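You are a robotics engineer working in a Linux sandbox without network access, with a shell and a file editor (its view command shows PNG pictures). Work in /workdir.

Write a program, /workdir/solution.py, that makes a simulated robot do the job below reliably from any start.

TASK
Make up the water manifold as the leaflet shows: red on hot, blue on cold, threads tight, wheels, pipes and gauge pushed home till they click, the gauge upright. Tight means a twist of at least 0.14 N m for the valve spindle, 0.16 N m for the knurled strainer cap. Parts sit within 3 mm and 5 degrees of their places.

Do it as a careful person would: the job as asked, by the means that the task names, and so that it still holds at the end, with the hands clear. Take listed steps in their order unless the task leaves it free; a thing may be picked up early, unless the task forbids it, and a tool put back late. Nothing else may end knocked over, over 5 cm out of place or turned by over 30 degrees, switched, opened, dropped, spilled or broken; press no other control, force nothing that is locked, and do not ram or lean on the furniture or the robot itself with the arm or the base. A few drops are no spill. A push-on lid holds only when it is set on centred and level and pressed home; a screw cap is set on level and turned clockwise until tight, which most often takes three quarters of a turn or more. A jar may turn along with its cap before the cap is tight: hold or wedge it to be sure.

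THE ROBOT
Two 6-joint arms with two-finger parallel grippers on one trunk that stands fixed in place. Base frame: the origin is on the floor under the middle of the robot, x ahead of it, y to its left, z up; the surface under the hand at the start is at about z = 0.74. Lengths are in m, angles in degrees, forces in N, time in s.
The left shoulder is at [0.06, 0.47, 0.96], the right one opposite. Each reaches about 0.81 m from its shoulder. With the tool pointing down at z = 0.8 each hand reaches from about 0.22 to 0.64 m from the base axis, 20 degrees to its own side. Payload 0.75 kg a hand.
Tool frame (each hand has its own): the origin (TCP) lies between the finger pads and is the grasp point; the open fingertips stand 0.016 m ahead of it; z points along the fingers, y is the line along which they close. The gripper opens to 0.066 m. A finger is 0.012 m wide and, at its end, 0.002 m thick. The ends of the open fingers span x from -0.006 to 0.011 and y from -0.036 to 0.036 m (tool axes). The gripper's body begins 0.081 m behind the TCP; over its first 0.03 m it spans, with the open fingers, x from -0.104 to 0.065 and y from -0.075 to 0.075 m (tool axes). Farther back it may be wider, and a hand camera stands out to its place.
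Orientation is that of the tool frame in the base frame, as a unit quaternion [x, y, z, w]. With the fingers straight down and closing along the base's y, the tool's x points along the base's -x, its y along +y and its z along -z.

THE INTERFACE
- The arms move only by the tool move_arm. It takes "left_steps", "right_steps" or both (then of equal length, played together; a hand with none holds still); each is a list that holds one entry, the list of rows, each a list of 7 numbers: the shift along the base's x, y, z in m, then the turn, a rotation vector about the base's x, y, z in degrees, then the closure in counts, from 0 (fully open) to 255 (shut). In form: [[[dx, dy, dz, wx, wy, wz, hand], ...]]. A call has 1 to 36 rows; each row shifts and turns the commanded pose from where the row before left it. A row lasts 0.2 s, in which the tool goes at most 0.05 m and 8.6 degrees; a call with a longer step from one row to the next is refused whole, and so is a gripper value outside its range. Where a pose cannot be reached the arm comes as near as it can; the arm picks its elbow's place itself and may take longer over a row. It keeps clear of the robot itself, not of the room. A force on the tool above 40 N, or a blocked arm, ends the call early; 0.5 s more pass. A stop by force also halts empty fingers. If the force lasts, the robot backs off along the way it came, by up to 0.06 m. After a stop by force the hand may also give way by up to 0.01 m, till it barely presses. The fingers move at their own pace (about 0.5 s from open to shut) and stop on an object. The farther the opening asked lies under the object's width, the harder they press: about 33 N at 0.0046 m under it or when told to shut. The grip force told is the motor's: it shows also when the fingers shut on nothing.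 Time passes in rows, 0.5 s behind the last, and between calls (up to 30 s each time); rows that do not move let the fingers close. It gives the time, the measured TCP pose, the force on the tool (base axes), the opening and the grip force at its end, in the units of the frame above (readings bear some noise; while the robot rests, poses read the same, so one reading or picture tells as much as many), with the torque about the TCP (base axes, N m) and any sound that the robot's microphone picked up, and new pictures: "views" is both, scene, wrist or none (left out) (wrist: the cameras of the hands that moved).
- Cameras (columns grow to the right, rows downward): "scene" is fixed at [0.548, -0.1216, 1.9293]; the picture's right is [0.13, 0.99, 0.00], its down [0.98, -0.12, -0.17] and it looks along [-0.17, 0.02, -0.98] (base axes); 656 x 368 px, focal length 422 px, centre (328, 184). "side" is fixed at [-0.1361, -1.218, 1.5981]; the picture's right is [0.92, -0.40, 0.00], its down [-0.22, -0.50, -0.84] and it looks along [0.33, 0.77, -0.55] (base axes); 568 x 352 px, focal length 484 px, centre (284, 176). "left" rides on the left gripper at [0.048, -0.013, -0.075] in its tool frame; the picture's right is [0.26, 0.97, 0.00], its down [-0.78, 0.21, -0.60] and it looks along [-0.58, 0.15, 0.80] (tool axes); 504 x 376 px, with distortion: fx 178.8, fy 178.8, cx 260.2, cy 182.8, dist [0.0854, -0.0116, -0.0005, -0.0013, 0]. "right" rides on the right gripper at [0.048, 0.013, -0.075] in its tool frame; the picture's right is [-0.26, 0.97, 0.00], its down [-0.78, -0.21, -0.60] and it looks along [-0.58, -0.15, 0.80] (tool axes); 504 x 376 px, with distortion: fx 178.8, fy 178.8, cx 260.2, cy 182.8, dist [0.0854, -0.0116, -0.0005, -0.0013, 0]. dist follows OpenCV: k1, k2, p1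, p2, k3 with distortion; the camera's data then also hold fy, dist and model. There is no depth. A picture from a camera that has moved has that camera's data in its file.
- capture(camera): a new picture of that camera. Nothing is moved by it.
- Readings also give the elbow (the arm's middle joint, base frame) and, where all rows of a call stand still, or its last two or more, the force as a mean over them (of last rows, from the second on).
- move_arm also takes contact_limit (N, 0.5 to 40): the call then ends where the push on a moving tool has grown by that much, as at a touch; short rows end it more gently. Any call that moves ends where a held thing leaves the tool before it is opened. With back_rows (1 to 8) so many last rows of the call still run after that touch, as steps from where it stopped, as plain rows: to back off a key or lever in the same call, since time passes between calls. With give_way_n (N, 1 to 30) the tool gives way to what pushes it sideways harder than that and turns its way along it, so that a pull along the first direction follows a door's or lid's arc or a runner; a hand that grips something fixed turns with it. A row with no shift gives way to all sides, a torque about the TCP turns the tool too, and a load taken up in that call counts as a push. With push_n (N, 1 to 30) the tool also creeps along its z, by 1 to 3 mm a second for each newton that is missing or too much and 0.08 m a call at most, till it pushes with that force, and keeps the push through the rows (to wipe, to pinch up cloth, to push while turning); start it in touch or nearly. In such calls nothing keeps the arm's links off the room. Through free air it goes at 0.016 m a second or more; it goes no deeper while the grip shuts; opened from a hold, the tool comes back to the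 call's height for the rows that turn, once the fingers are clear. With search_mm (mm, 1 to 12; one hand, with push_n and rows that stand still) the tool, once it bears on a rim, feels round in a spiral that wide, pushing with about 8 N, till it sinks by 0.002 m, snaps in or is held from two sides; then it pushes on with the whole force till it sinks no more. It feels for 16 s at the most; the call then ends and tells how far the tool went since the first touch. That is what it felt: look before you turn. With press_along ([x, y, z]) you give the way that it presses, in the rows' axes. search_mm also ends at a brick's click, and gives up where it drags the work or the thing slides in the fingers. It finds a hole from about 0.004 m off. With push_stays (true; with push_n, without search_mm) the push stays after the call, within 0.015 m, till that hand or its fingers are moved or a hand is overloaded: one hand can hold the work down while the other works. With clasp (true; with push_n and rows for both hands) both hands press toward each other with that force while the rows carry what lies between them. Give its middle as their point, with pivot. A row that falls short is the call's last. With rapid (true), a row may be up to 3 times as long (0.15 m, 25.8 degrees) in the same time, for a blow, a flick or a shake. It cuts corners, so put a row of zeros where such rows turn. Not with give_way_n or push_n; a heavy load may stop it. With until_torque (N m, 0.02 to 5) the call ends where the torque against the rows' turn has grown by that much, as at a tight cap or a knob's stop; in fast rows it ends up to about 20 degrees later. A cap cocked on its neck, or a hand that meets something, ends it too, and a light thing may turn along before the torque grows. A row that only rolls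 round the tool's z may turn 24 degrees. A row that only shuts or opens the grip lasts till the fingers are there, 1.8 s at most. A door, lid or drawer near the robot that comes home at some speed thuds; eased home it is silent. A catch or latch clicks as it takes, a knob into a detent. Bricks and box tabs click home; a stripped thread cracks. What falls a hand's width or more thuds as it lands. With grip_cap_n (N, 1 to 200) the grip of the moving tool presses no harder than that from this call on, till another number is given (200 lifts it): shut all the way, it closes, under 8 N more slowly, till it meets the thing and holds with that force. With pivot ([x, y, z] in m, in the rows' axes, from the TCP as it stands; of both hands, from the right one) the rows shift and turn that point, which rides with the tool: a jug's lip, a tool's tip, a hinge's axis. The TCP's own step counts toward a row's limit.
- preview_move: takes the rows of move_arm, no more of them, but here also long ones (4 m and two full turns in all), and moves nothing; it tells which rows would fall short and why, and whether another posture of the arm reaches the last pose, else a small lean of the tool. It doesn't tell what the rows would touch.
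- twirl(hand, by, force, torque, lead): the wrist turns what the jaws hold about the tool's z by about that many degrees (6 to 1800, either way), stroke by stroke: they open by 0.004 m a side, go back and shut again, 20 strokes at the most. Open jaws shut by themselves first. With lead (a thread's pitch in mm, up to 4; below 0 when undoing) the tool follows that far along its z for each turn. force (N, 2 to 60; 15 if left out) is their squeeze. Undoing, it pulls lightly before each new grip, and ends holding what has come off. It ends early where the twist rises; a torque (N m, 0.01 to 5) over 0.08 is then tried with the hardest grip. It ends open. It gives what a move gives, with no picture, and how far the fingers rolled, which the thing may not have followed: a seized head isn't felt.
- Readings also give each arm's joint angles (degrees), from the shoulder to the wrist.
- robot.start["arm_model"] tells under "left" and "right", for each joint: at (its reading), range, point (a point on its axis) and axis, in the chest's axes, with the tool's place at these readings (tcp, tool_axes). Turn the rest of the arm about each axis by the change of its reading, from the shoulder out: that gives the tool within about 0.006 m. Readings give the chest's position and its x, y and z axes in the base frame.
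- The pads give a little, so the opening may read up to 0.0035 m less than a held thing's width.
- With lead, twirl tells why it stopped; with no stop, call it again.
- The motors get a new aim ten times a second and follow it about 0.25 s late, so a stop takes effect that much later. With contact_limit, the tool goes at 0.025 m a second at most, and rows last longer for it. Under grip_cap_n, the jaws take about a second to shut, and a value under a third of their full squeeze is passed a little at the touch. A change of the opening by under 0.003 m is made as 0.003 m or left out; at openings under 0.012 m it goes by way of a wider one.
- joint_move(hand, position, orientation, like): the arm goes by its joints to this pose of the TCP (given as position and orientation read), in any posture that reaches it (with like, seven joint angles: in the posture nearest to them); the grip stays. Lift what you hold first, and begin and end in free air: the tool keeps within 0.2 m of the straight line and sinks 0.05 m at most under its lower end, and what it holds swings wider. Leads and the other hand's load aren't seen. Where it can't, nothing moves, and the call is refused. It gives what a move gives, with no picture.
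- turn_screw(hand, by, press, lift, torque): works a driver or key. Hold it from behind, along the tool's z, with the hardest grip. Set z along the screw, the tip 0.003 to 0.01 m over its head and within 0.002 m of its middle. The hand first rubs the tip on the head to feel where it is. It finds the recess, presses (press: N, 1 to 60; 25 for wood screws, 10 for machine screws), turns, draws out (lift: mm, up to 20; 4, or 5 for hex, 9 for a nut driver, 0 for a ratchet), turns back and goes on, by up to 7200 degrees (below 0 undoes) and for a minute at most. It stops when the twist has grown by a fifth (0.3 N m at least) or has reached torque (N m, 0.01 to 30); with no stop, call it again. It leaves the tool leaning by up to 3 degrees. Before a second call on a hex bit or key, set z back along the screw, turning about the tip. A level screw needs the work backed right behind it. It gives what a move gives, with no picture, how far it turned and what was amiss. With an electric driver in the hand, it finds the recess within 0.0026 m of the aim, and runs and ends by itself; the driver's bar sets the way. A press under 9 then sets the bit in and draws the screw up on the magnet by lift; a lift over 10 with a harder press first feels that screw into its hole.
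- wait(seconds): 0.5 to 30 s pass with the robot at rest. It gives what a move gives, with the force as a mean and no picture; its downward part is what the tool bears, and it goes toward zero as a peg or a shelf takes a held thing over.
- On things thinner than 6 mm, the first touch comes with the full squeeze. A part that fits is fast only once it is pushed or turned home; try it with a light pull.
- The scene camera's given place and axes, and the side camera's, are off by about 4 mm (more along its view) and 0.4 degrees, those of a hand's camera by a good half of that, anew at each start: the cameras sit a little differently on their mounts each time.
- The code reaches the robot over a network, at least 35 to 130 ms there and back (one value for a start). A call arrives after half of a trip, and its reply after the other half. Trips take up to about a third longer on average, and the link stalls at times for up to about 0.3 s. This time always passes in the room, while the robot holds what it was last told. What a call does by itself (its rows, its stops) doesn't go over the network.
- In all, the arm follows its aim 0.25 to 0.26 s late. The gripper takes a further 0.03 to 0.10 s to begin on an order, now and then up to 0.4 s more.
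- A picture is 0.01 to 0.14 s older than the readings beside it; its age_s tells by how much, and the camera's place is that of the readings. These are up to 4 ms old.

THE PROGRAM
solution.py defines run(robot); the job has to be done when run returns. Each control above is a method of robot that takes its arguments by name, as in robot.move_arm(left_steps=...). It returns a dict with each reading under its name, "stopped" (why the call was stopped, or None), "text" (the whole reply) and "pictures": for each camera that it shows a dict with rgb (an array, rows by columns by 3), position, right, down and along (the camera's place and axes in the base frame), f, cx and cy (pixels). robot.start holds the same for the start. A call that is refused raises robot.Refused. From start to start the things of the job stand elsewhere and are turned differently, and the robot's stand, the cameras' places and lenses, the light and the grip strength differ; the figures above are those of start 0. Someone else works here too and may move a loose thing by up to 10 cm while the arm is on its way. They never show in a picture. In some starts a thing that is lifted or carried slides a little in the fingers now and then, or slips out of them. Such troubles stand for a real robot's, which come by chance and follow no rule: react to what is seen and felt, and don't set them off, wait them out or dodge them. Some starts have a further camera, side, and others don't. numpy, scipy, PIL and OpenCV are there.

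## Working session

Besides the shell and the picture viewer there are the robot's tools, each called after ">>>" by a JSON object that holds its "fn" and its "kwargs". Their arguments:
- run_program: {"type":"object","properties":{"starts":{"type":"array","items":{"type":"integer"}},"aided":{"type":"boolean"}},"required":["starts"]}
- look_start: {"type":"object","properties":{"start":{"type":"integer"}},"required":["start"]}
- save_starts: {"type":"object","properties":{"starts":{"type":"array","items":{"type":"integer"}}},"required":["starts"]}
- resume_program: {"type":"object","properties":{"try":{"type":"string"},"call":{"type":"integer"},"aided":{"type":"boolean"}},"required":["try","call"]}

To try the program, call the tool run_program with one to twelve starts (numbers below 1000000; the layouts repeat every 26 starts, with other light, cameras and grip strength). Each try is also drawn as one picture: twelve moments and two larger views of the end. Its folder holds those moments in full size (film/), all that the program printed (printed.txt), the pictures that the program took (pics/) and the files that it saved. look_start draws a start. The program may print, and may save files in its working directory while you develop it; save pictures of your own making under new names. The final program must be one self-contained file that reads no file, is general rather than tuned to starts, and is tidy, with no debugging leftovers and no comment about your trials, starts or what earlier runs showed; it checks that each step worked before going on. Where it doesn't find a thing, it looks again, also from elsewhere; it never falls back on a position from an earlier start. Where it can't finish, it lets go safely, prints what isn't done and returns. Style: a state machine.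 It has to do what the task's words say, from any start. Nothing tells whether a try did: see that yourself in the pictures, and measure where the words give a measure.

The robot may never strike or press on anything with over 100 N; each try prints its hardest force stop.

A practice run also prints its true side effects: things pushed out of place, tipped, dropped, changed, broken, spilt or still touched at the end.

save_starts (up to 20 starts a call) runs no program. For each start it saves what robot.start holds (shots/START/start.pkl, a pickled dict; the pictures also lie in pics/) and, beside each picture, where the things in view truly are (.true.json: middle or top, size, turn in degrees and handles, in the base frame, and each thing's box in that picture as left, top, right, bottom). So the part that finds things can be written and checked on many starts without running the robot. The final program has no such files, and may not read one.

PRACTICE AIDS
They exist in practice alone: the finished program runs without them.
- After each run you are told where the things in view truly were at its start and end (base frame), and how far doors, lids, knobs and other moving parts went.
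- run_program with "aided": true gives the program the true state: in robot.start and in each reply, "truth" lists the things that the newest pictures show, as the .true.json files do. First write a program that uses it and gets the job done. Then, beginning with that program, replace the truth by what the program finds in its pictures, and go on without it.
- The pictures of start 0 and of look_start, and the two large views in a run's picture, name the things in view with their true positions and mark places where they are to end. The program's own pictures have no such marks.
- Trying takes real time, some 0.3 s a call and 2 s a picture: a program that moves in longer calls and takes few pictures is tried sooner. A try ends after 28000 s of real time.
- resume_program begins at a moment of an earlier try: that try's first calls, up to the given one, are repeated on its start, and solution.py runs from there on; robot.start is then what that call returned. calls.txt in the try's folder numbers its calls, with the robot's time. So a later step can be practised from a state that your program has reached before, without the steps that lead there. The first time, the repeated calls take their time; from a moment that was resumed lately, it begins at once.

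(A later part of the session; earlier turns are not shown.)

```bash
cd /workdir; cat src/m7_plan.py
```

```text
# ---------------------------------------------------------------- planning

HAND_CAMERA = np.array([48, 0, -75]) * MM
CLEAR_SIGHT = unit([-0.3, 0, 1])
STAGE = np.array([0.34, 0, TABLE_Z])
STAND = Shape([Solid(0, 830, rectangle(-200, 205, -620, 620))] + [Solid(0, 1000, 75, (60, y, 0)) for y in (-470, 470)],
              500)


class Terrain:
    """The height of whatever stands on the bench, grown by several margins to tell clearances quickly."""

    CELL, LOW, SIZE = 2 * MM, np.array([0.0, -0.9]), np.array([500, 900])
    MARGINS = np.array([0, 2, 4, 8, 14, 24], np.float32) * MM

    def __init__(self, things):
        top = np.full(self.SIZE, TABLE_Z, np.float32)
        for shape, pose in things + [(STAND, Pose())]:
            for solid, planes in zip(shape.solids, shape.planes):
                self.add(top, pose.apply(solid.corners()), planes[:, :3] @ pose.R.T, planes[:, 3], pose.p)
        self.levels = np.stack([cv2.dilate(top, disc(round(m / self.CELL))) for m in self.MARGINS], -1)

    def cells(self, points):
        return np.clip(np.round((points[..., :2] - self.LOW) / self.CELL).astype(int), 0, self.SIZE - 1)

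    def add(self, top, corners, normals, offsets, origin):
        (i0, j0), (i1, j1) = self.cells(corners.min(0)), self.cells(corners.max(0)) + 1
        places = self.LOW + lattice(np.arange(i0, i1), np.arange(j0, j1)) * self.CELL
        slope = np.where(np.abs(normals[:, 2]) < 1e-6, 1e-6, normals[:, 2])
        z = (offsets + 0.4 * MM + normals @ origin - places @ normals[:, :2].T) / slope
        roof, floor = z[:, slope > 0].min(1), z[:, slope < 0].max(1)
        patch = top[i0:i1, j0:j1]
        np.maximum(patch, np.where(roof > floor, roof, 0).reshape(patch.shape), out=patch, casting='unsafe')

    def clearance(self, points):
        cells = self.cells(points)
        above = points[..., 2:].astype(np.float32) - self.levels[cells[..., 0], cells[..., 1]]
        return np.minimum(above, self.MARGINS).max(-1)

    def slack(self, tools, opening):
        """How much more room than they need the fingertips have, and the rest of the hand."""
        points, need = hand_points(opening)
        spare = self.clearance(tools.apply(points)) - need
        tips = points[:, 2] > -8 * MM
        return spare[..., tips].min(-1), spare[..., ~tips].min(-1)


def strain(q):
    """The cost of a posture: a straight elbow or wrist and joints near their ends make the arm imprecise."""
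    q = np.degrees(q)
    room = (np.minimum(q - np.degrees(JOINT_MIN), np.degrees(JOINT_MAX) - q) * [1, 3, 1, 1, 1, 1]).min(-1)
    cost = sum(np.maximum(short, 0) ** 2 for short in (
        (58 - q[..., 2]) / 13, (26 - np.abs(q[..., 4])) / 7, (14 - room) / 4,
        (np.abs(q[..., 4]) - 85) / 10, (np.abs(q[..., 3]) - 100) / 50, (q[..., 2] - 150) / 8))
    bad = np.isnan(cost) | (q[..., 2] < 28) | (np.abs(q[..., 4]) < 9) | (room < 6)
    return np.where(bad, np.inf, cost)


def reach_cost(side, sweeps):
    """For each row of tool poses: the strain of going through them, and the posture to begin in."""
    q = postures(side, sweeps)
    jump = np.abs(np.diff(q, axis=-3)).max((-3, -1), initial=0)
    cost = np.where(jump < 45 * DEG, strain(q).max(-2), np.inf)
    return cost.min(-1), np.where(cost[..., :1] <= cost[..., 1:], q[..., 0, 0, :], q[..., 0, 1, :])


def room_cost(terrain, sweeps, opening):
    """For each row of tool poses: the cost of how near the hand comes to things."""
    spare = np.ones((2, len(sweeps.p)))
    for step in reversed(range(sweeps.p.shape[1])):
        free = np.flatnonzero(spare.min(0) > 0)
        for k in np.array_split(free, len(free) // 300 + 1):
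            spare[:, k] = np.minimum(spare[:, k], terrain.slack(sweeps[k, step], opening))
    tips, rest = np.maximum(spare, 0)
    return np.where(tips * rest > 0, 2 * np.exp(-tips / (2 * MM)) + 6 * np.exp(-rest / (5 * MM)), np.inf)


def sweep_cost(side, sweeps, terrain, opening):
    cost, q = reach_cost(side, sweeps)
    possible = np.isfinite(cost)
    cost[possible] += room_cost(terrain, sweeps[possible], opening)
    return cost, q


def slant_cost(tools):
    """The cost of a hand that leans far, or has one finger lower than the other."""
    lean, tilt = angle_between(tools.axis, -Z) / DEG, np.arcsin(np.minimum(np.abs(tools.R[..., 2, 1]), 1)) / DEG
    return np.where((lean < 72) & (tilt < 51), (np.maximum(lean - 35, 0) / 20) ** 2 + (tilt / 25) ** 2, np.inf)


def way_back(tools):
    """The way up that keeps a gripped thing midway between the fingers."""
    across = tools.R[..., 1]
    return unit(Z - across * across[..., 2:])


def approach(tools):
    """The way down to each tool pose: from where the camera has a good view, just above it, and there."""
    up = way_back(tools)
    return stack([tools.shifted(0.035 * (up - tools.axis)), tools.shifted(0.025 * up), tools], tools.p.ndim - 1)


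def widened(width, margin):
    return min(width + margin, MAX_OPENING)


class Choice:
    """A planned use of one arm: its cost, the posture to begin in, and what else belongs to it."""

    def __init__(self, cost=np.inf, side=None, q=None, **details):
        self.cost, self.side, self.q = float(cost), side, q
        self.__dict__.update(details)

    def __bool__(self):
        return bool(np.isfinite(self.cost))


def cheapest(choices):
    return min(choices, key=lambda choice: choice.cost, default=Choice())


def free_grips(part, skewed):
    """Grips from all round that serve to move a part; a skewed one turns it square as the fingers shut."""
    steps = (6, 3, 9) if skewed else (15, 10, 90)
    azimuth, lean, roll = np.radians(lattice(*map(range, (0, 0, 0), (360, 61, 360), steps))).T
    axes = part.pose.R.T @ tool_axes(azimuth, lean)
    axes = axes @ rot_z(heading(axes[:, 2]) + roll)
    for waist in part.kind.waists:
        skew = np.abs(np.degrees(angle_between(axes[..., 1], Z)) % 180 - 90)
        skew = 90 - skew if waist.endwise else skew
        k = (skew < (21 if skewed else 6)) & (angle_between(axes[..., 2], -Z) <= waist.lean)
        if k.any():
            yield waist.grips(axes[k], (skew[k] / 12) ** 2)


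def squared(place):
    """Where a part at this place between the fingers ends up when they shut on it."""
    axis = place.axis
    return place.turned(shortest_turn(axis, axis * ([1, 0, 1] if abs(axis[1]) < 0.7 else Y)), pad_point(6))


def plan_picks(side, part, grips, terrain, onward=0.0, count=1):
    """The best few of these grips on the part, each with the opening to come in with."""
    tools = part.pose @ grips.grasps
    sweeps = approach(tools)
    cost, q = reach_cost(side, sweeps)
    cost += slant_cost(tools) + grips.costs + onward
    for axes in part.failed_grips:
        cost += 8 * np.exp(-((tools.R - axes) ** 2).sum((1, 2)) / 0.4)
    room, openings = np.full(len(cost), np.inf), np.zeros(len(cost))
    for margin, extra in ((18 * MM, 0), (10 * MM, 2)):
        k = np.flatnonzero(np.isfinite(cost) & (room > 2 + extra))
        tried = room_cost(terrain, sweeps[k], widened(grips.width, margin)) + extra
        openings[k[tried < room[k]]] = widened(grips.width, margin)
        room[k] = np.minimum(room[k], tried)
    cost += room
    return [Choice(cost[k], side, q[k], part=part, grasp=grips.grasps[k], width=grips.width, opening=openings[k])
            for k in np.argsort(cost)[:count] if np.isfinite(cost[k])]


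def seating_costs(side, job, manifold, terrain, grasps):
    """For each grip and each spin of the part: the cost of taking it into its seat, and the posture above it."""
    kind = job.kind
    depths = np.array([-0.03, 0, kind.home if kind.fixing == 'click' else kind.entry + 2 * MM])
    sweeps = manifold @ job.at(depths, SPINS[:, None]) @ grasps[:, None, None]
    flat = Pose(sweeps.p.reshape(-1, 3, 3), sweeps.R.reshape(-1, 3, 3, 3))
    cost, q = sweep_cost(side, flat, terrain, widened(kind.waist.width, 12 * MM))
    return (cost + slant_cost(flat[:, 0])).reshape(-1, len(SPINS)), q.reshape(-1, len(SPINS), 6)


def spin_costs(kind):
    askew = np.abs(wrap(SPINS - DIAL_UPRIGHT))
    return (2 * (askew > 0.01) + askew) * (kind is GAUGES)


def fitting_costs(side, job, manifold, terrain):
    """The cost of fitting the part with each of the grips that serve for that."""
    n = len(SPINS)
    table = seating_costs(side, job, manifold, terrain, job.kind.grips.grasps[::n])[0]
    return 1.5 * (table[:, (np.arange(n)[:, None] + np.arange(n)) % n] + spin_costs(job.kind)).min(2).ravel()


def plan_direct(part, terrain, fitting):
    """The best grip that takes a part from where it lies into its seat."""
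    best = cheapest(pick for side in SIDES for pick in plan_picks(side, part, part.kind.grips, terrain, fitting[side]))
    best.purpose = 'insert'
    return best


def bare_radius(terrain, spots, most, height):
    """How far round each spot on the table nothing stands that high."""
    rings = np.arange(0, most, 5 * MM)
    around = spots[:, None, None] + np.array([raised(polygon(32, r), height) for r in rings])
    return np.minimum.accumulate(terrain.clearance(around).min(2) > 0, axis=1).sum(1) * 5 * MM


def staging_poses(kind, terrain, fitting, tumbled):
    """Ways to lay a part on a free spot within both arms' reach, and the cost of fitting it from there."""
    spots = STAGE + lattice(np.arange(-0.04, 0.1, 0.02), np.arange(-0.24, 0.25, 0.02), [0])
    size = np.linalg.norm(kind.shape.corners - kind.shape.middle, axis=1).max()
    rank, chosen = np.linalg.norm(spots - STAGE, axis=1) - 8 * bare_radius(terrain, spots, size + 0.05, 1 * MM), []
    for _ in range(6):
        chosen.append(spots[rank.argmin()])
        rank[np.linalg.norm(spots - chosen[-1], axis=1) < 0.05] += 0.2
    rests = kind.rests if tumbled else kind.rests[:1]
    poses = [kind.resting(rest, np.repeat(chosen, len(SPINS), 0), np.tile(SPINS, len(chosen))) for rest in rests]
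    poses = Pose(np.vstack([pose.p for pose in poses]), np.vstack([pose.R for pose in poses]))
    onward = np.full(len(poses.p), 40.0)
    for side in SIDES:
        k = np.flatnonzero(np.isfinite(fitting[side]))
        tools = poses[:, None] @ kind.grips.grasps[k]
        cost = reach_cost(side, tools[:, :, None])[0] + slant_cost(tools) + kind.grips.costs[k] + fitting[side][k]
        onward = np.minimum(onward, cost.min(1, initial=np.inf))
    return poses, onward + np.tile(np.repeat(0.2 * np.arange(len(chosen)), len(SPINS)), len(rests))


def plan_laying(side, kind, place, width, terrain, fitting, staging):
    """The best pose to lay a part in that is held at this place in the fingers."""
    poses, onward = staging
    tools = poses.shifted(Z * 1.5 * MM) @ place.inv()
    cost, q = sweep_cost(side, approach(tools), terrain, widened(width, 12 * MM))
    cost += slant_cost(tools)
    order = [k for k in np.argsort(cost + onward)[:5] if np.isfinite(cost[k])]
    return cheapest(Choice(cost[k] + min(40, plan_direct(Part(kind, poses[k], 1, True), terrain, fitting).cost),
                           side, q[k], pose=poses[k]) for k in order)


def is_tumbled(kind, pose):
    return abs(angle_between(pose.axis, Z) / DEG - kind.rests[0][0]) > 30


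def plan_relay(part, terrain, fitting, skewed=False):
    """The best grip that takes a part from where it lies to a pose from which it can be fitted."""
    kind = part.kind
    staging = poses, onward = staging_poses(kind, terrain, fitting, is_tumbled(kind, part.pose))

    def roughly(pick):
        tools = poses @ squared(pick.grasp.inv()).inv()
        return pick.cost + (reach_cost(pick.side, tools[:, None])[0] + slant_cost(tools) + onward).min()

    picks = [pick for grips in free_grips(part, skewed) for side in SIDES
             for pick in plan_picks(side, part, grips, terrain, count=40)]
    picks = sorted(picks, key=roughly)[:3]
    for pick in picks:
        laying = plan_laying(pick.side, kind, squared(pick.grasp.inv()), pick.width, terrain, fitting, staging)
        pick.cost, pick.purpose = pick.cost + laying.cost + 3, 'lay'
    return cheapest(picks)


def plan_drag(part, terrain):
    """The best way to draw a low part over the bench with the shut fingertips, nearer and into the open."""
    corners, waist = part.pose.apply(part.kind.shape.corners), part.pose.apply(part.kind.waist.centre)
    top, foot = corners[:, 2].max(), corners[:, 2].min()
    if top - foot > 30 * MM:
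        return Choice()
    moves = np.vstack([raised(polygon(24, length), 0) for length in (0.03, 0.06)])
    spare = terrain.clearance(corners + moves[:, None, None] * np.linspace(0, 1, 7)[:, None, None]).min(2)
    moves = moves[spare.min(1) > spare[:, 0] - 1 * MM]
    axes = tool_axes(*np.radians(lattice(range(-120, 121, 8), range(10, 61, 4), range(0, 360, 15))).T)
    ends = FINGERTIPS @ axes.swapaxes(1, 2)
    tips = ends[np.arange(len(axes)), ends[..., 2].argmin(1)]
    choices = []
    for side in SIDES:
        spots = np.r_[waist[:2], TABLE_Z] + np.vstack([np.zeros(3), moves])
        merit = bare_radius(terrain, spots, 0.07, 10 * MM) - np.linalg.norm(spots - SHOULDER[side], axis=1)
        for k in np.argsort(-merit[1:])[:3]:
            touch = np.r_[waist[:2], top]
            if abs(part.pose.axis[2]) < 0.7:
                touch -= unit(moves[k]) * part.kind.waist.width / 2 + Z * 5 * MM
            tools = Pose(touch - tips, axes)
            down = approach(tools)
            sweeps = stack([down[:, 0], down[:, 1]] + [tools.shifted(moves[k] * t) for t in (1, 0.7, 0.35, 0)], 1)
            cost, q = sweep_cost(side, sweeps, terrain, 0.0)
            cost += slant_cost(tools) + 22 - 100 * (merit[k + 1] - merit[0])
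            best = cost.argmin()
            choices.append(Choice(cost[best], side, q[best], part=part, grasp=part.pose.inv() @ tools[best],
                                  opening=0.0, move=moves[k], purpose='drag'))
    return cheapest(choices)


def plan_fetch(bench, parts, fitting, direct=True):
    """Which of the parts to take and how: straight to its seat if that is easy, else first to a better place."""
    places = [(part, Terrain(bench.things(part))) for part in parts]
    choices = [plan_direct(part, terrain, fitting) for part, terrain in places if direct]
    if cheapest(choices).cost > 9:
        choices += [plan_relay(part, terrain, fitting) for part, terrain in places]
    if cheapest(choices).cost > 20:
        choices += [plan_relay(part, terrain, fitting, skewed=True) for part, terrain in places]
    if cheapest(choices).cost > 24:
        choices += [plan_drag(part, terrain) for part, terrain in places if not is_tumbled(part.kind, part.pose)]
    return cheapest(choices)


def gets_shut_in(bench, part):
    """Whether the parts that are fitted before this one will stand in the way of taking it."""
    x, y, _ = bench.manifold.local(part.middle) / MM
    if x < -90 or not -460 < y < 120:
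        return False
    now, later = (cheapest(pick for grips in free_grips(part, False) for side in SIDES
                           for pick in plan_picks(side, part, grips, terrain)).cost
                  for terrain in (Terrain(bench.things(part)), Terrain(bench.forecast(part))))
    return later > 12 or later > now + 4


def stroke_tools(centre, azimuths, lean, roll):
    axes = tool_axes(azimuths, lean, roll)
    return Pose(centre - axes @ pad_point(), axes)


def plan_strokes(centre, width, terrain, spans):
    """The best arc for turning what stands upright at the centre; spans are clockwise, in degrees."""
    lean, roll, start = np.radians(lattice(range(0, 61, 5), (0, 180), range(0, 360, 10))).T
    choices = []
    for side in SIDES:
        for span in spans:
            along = np.radians(np.linspace(0, span, int(abs(span) / 20) + 2))
            arcs = stroke_tools(centre, start[:, None] - along, lean[:, None], roll[:, None])
            for margin, extra in ((20 * MM, 0), (13 * MM, 2)):
                cost, q = sweep_cost(side, arcs, terrain, widened(width, margin))
                cost += extra + 2 * (lean / (45 * DEG)) ** 2 + 0.3 * roll + 3 * (1 - span / spans[0])
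                k = cost.argmin()
                choices.append(Choice(cost[k], side, q[k], lean=lean[k], roll=roll[k], start=start[k],
                                      span=span * DEG, opening=widened(width, margin)))
    return cheapest(choices)


def aimed(targets, axes, distances):
    """Tool poses whose camera sees the targets just past the fingertips."""
    return Pose(targets - (axes @ (HAND_CAMERA + distances[:, None] * CLEAR_SIGHT)[..., None])[..., 0], axes)


def plan_view(target, slant, terrain, active, used=()):
    """A posture that shows the target from near, at about this slant from above, and not from a used place."""
    tries = lattice(np.radians(range(0, 360, 15)), np.radians([5, 20, 35, 50, 62]), np.radians([0, 90, 180, 270]),
                    [0.15, 0.18, 0.22])
    tools = aimed(target, tool_axes(*tries.T[:3]), tries[:, 3])
    eyes = tools.apply(HAND_CAMERA[None])[:, 0]
    sight = target + unit(eyes - target)[:, None] * np.arange(0.03, 0.14, 0.005)[:, None]
    taste = ((angle_between(eyes - target, Z) / DEG - slant) / 15) ** 2 + 25 * tries[:, 3]
    taste += 6 * np.exp(-np.maximum(terrain.clearance(sight).min(1), -10 * MM) / (8 * MM))
    for eye in used:
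        taste += 8 * np.exp(-(np.linalg.norm(eyes - eye, axis=1) / 0.08) ** 2)
    choices = []
    for side in SIDES:
        cost, q = reach_cost(side, tools[:, None])
        near = np.argsort(cost + taste)[:200]
        cost = (cost + taste)[near] + room_cost(terrain, tools[near, None].shifted(-Z * 0.015), MAX_OPENING)
        choices.append(Choice(cost.min() + 1.5 * (side != active), side, q[near[cost.argmin()]]))
    return cheapest(choices)


def calibration_postures(side, manifold, terrain, count):
    """Postures as unlike each other as can be that all show the manifold; the first is the plainest."""
    tries = lattice(np.arange(-330, 1, 55) * MM, np.radians(range(-80, 81, 20)), np.radians([10, 25, 40, 55]),
                    np.radians(range(-120, 181, 60)), [0.17, 0.21])
    tools = aimed(manifold.apply(tries[:, :1] * Y + Z * 0.06), tool_axes(*tries.T[1:4]), tries[:, 4])
    cost, q = reach_cost(side, tools[:, None])
    safe = (cost < 3) & (tools.p[:, 2] > TABLE_Z + 0.125) & (tools.p[:, 0] < manifold.p[0] + 0.02)
    safe[safe] = np.isfinite(room_cost(terrain, tools[safe, None].shifted(-Z * 0.035), MAX_OPENING))
    tries, q, cost = tries[safe], q[safe], cost[safe]
    oddness = 10 * np.abs(tries[:, 0] + 0.165) + np.abs(tries[:, 3]) - 10 * tries[:, 4] + cost + np.abs(q[:, 3])
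    chosen = [oddness.argmin()]
    while len(chosen) < count:
        apart = np.linalg.norm((q[:, None] - q[chosen]) * [2, 2, 2, 1, 1.5, 0.5], axis=2).min(1)
        chosen.append((apart - 0.1 * cost).argmax())
    return list(q[chosen])


def parking(side):
    return inverse(side, Pose([0.22, 1.1 * SHOULDER[side][1], 1.03], tool_axes(0, 10 * DEG)), np.zeros(6))


def route(side, start, goal, terrain, opening, load):
    """Stations from one posture to another between which the hand and its load (points) keep clear."""
    lift = np.radians([0, -7, 4, 0, 0, 0])
    points, need = hand_points(opening)
    points, need = np.vstack([points[::2], load]), np.r_[need[::2], np.zeros(len(load))]

    def spare(q):
        return (terrain.clearance(forward(side, q).apply(points)) - need).min(-1)

    ends = spare(np.array([start, goal]))
    best = -np.inf, None
    for up, down in sorted(lattice(range(6), range(6)).tolist(), key=lambda k: sum(k) + 0.1 * abs(k[0] - k[1])):
        stations = [start + up * lift] * bool(up) + [goal + down * lift] * bool(down) + [goal]
        way = np.vstack([np.linspace(a, b, int(np.abs(b - a).max() / (2 * DEG)) + 3)
                         for a, b in zip([start] + stations, stations)])
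        places = forward(side, way).p
        eased = [end - 3 * MM + 0.15 * np.linalg.norm(places - p, axis=1) for end, p in zip(ends, places[[0, -1]])]
        margin = (spare(way) - np.minimum(np.minimum(*eased), 18 * MM)).min()
        if margin >= 0:
            return stations
        best = max(best, (margin, stations), key=lambda b: b[0])
    if best[0] < -12 * MM:
        raise Trouble(f'no free way for the {side} arm')
    return best[1]
```

```bash
cd /workdir; cat src/m8_hands.py
```

```text
# ---------------------------------------------------------------- handling

TURNING_GRIP = {SPINDLES: 16, CAPS: 18, GAUGES: 200}
TIGHT_TWIST = 0.25
CAMMED = 1.2 * MM


class Held:
    """A part between an arm's fingers."""

    def __init__(self, arm, kind, pose):
        self.arm, self.kind, self.width = arm, kind, arm.opening
        self.place = self.gripped = squared(arm.tool.inv() @ pose)
        self.stood = pose.axis[2] > 0.9

    @property
    def pose(self):
        return self.arm.tool @ self.place

    @property
    def gone(self):
        return self.arm.opening < 0.5 * self.width

    def tool_for(self, pose):
        return pose @ self.place.inv()


class Hands:
    """The two arms with their cameras. One works while the other stays parked."""

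    def __init__(self, robot):
        self.robot = robot
        self.arms = {side: Arm(robot, side) for side in SIDES}
        self.arm = self.held = self.bench = None
        self.scene_error = Pose()

    def overhead(self):
        picture = self.robot.capture(camera='scene')['pictures']['scene']
        return View(picture, self.scene_error @ given_pose(picture))

    def look(self):
        picture = self.robot.capture(camera=self.arm.side)['pictures'][self.arm.side]
        return self.bench.calibration.view(self.arm, picture)

    def travel(self, side, q, opening=None):
        if self.arm and self.arm.side != side:
            self.park()
        arm = self.arm = self.arms[side]
        if q is None:
            raise Trouble(f'a pose is out of the reach of the {side} arm')
        if opening is not None and opening < arm.opening - 1 * MM:
            arm.grip(opening)
        load = self.held.place.apply(self.held.kind.shape.corners) if self.held else np.zeros((0, 3))
        for station in route(side, arm.q + arm.offset, q, Terrain(self.bench.things()), arm.opening, load):
            arm.swing(station - arm.offset)
        if opening is not None and opening > arm.opening + 1 * MM:
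            arm.grip(opening)

    def park(self):
        if self.arm:
            self.travel(self.arm.side, parking(self.arm.side))
            self.arm = None

    def view_of(self, target, slant, used):
        """A close view of the target from a place other than the used ones, to which it is added."""
        plan = plan_view(target, slant, Terrain(self.bench.things()), self.arm and self.arm.side, used)
        if not plan:
            return None
        self.travel(plan.side, plan.q, MAX_OPENING)
        view = self.look()
        used.append(view.pose.p)
        return view

    def rise(self, height):
        arm = self.arm
        goal = arm.tool.shifted(way_back(arm.tool) * height)
        if arm.solve(goal) is None:
            goal = forward(arm.side, arm.q + arm.offset - np.array([0, height / 0.5, 0, 0, 0, 0]))
        arm.go(goal)

    def seize(self, kind, pose, tool, width):
        """Comes down on a part and shuts the fingers on it."""
        arm = self.arm
        arm.arrive(tool, way_back(tool))
        arm.grip(0, grip_cap_n=kind.squeeze)
        if abs(arm.opening - width) > 4.5 * MM:
            raise Trouble(f'the fingers did not close on the {kind.name} as they should')
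        self.held = Held(arm, kind, pose)

    def release(self):
        """Stops pressing, opens the fingers and lifts them clear."""
        arm, self.held = self.arm, None
        arm.relax()
        arm.grip(widened(arm.opening, 12 * MM))
        self.rise(0.05)

    def check_hold(self):
        """Looks how the part lies in the fingers now."""
        held, view = self.held, self.look()
        fit = find_held(view, held.kind, held.pose, self.bench.assembly())
        if held.gone or fit.score < 0.3:
            raise Trouble(f'the {held.kind.name} is not seen in the fingers')
        pose, gripped = fit.pose, self.arm.tool @ held.gripped
        if held.stood and norm(pose.p - gripped.p) < 4.5 * MM:
            pose = steadied(pose, gripped, held.kind.shape, view.pose.p)
        held.place = self.arm.tool.inv() @ pose
        return view

    def align(self, job):
        """The job's seat, and the tool pose that puts the held part straight onto its mouth."""
        held, view = self.held, self.check_hold()
        others = self.bench.assembly(job)[1:] + [(held.kind.shape, held.pose)]
        seat = self.bench.calibration.locate(view, others) @ job.seat
        return seat, held.tool_for(Pose(seat.p, shortest_turn(held.pose.axis, seat.axis) @ held.pose.R))

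    def sink(self, mouth, axis, depth, least, most):
        """Presses the held part in from the tool pose at its mouth, harder only while it does not yield."""
        arm, force, clicks = self.arm, least, self.arm.clicks
        reached = (mouth.p - arm.tool.p) @ axis
        while reached < depth and force <= most and arm.clicks == clicks:
            arm.press([mouth.shifted(-axis * (reached + 1.5 * MM))] * 2, -axis * force, self.held.place.p)
            before, reached = reached, (mouth.p - arm.tool.p) @ axis
            force += 3 * (reached - before < 1.5 * MM)
        return reached

    def offer(self, job, nudge):
        """Sets the held part lightly into its seat from just above, this far off where the picture puts it."""
        seat, mouth = self.align(job)
        across = unit(np.cross(seat.axis, np.cross(mouth.R[:, 1], seat.axis)))
        mouth = mouth.shifted(np.c_[np.cross(across, seat.axis), across] @ nudge)
        self.arm.go(mouth.shifted(seat.axis * 3 * MM), step=0.008)
        self.arm.follow([mouth.shifted(seat.axis * height * MM) for height in (2, 0, -1.5)], gain=0)
        self.sink(mouth, seat.axis, job.kind.entry + 1 * MM, 2, 11)

    def straddle(self, job, spans):
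        """Sets the open fingers round a seated part, ready to turn it; gives the strokes' plan and centre."""
        collar, bench = Z * COLLAR[job.kind], self.bench
        centre = (bench.manifold @ job.pose).apply(collar)
        plan = plan_strokes(centre, job.kind.waist.width + 1.5 * MM, Terrain(bench.things(job)), spans)
        if not plan:
            raise Trouble(f'there is no room to turn the {job.name}')
        above = stroke_tools(centre + Z * 0.04, plan.start, plan.lean, plan.roll)
        self.travel(plan.side, inverse(plan.side, above, plan.q), plan.opening)
        centre = (bench.calibration.locate(self.look(), bench.assembly()[1:]) @ job.pose).apply(collar)
        self.arm.arrive(stroke_tools(centre, plan.start, plan.lean, plan.roll), Z)
        return plan, centre

    def stroke(self, kind, plan, centre):
        """Grips and turns along the planned arc till the part resists; gives the angle and whether it did."""
        arm, angle = self.arm, 0.0
        arm.grip(0, grip_cap_n=TURNING_GRIP[kind])
        if abs(arm.opening - kind.waist.width) > 4.5 * MM:
            raise Trouble(f'the fingers did not close on the {kind.name} as they should')
        narrowest = arm.opening
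        count = int(np.ceil(abs(plan.span) / (31 * DEG)))
        for angles in np.linspace(0, plan.span, 4 * count + 1)[1:].reshape(count, 4):
            arm.press(list(stroke_tools(centre, plan.start - angles, plan.lean, plan.roll)), -3 * Z, pad_point())
            angle, narrowest = angles[-1], min(narrowest, arm.opening)
            twist = -arm.torque @ arm.tool.axis / np.cos(plan.lean)
            if twist > TIGHT_TWIST or (kind is SPINDLES and arm.opening - narrowest > CAMMED):
                return angle, True
        return angle, False

    def unwind(self, plan, centre, angle):
        """Takes the open fingers back to where the arc begins."""
        angles = np.linspace(angle, 0, int(abs(angle) / (7.5 * DEG)) + 2)[1:]
        self.arm.follow(list(stroke_tools(centre, plan.start - np.r_[angles, 0], plan.lean, plan.roll)))
```

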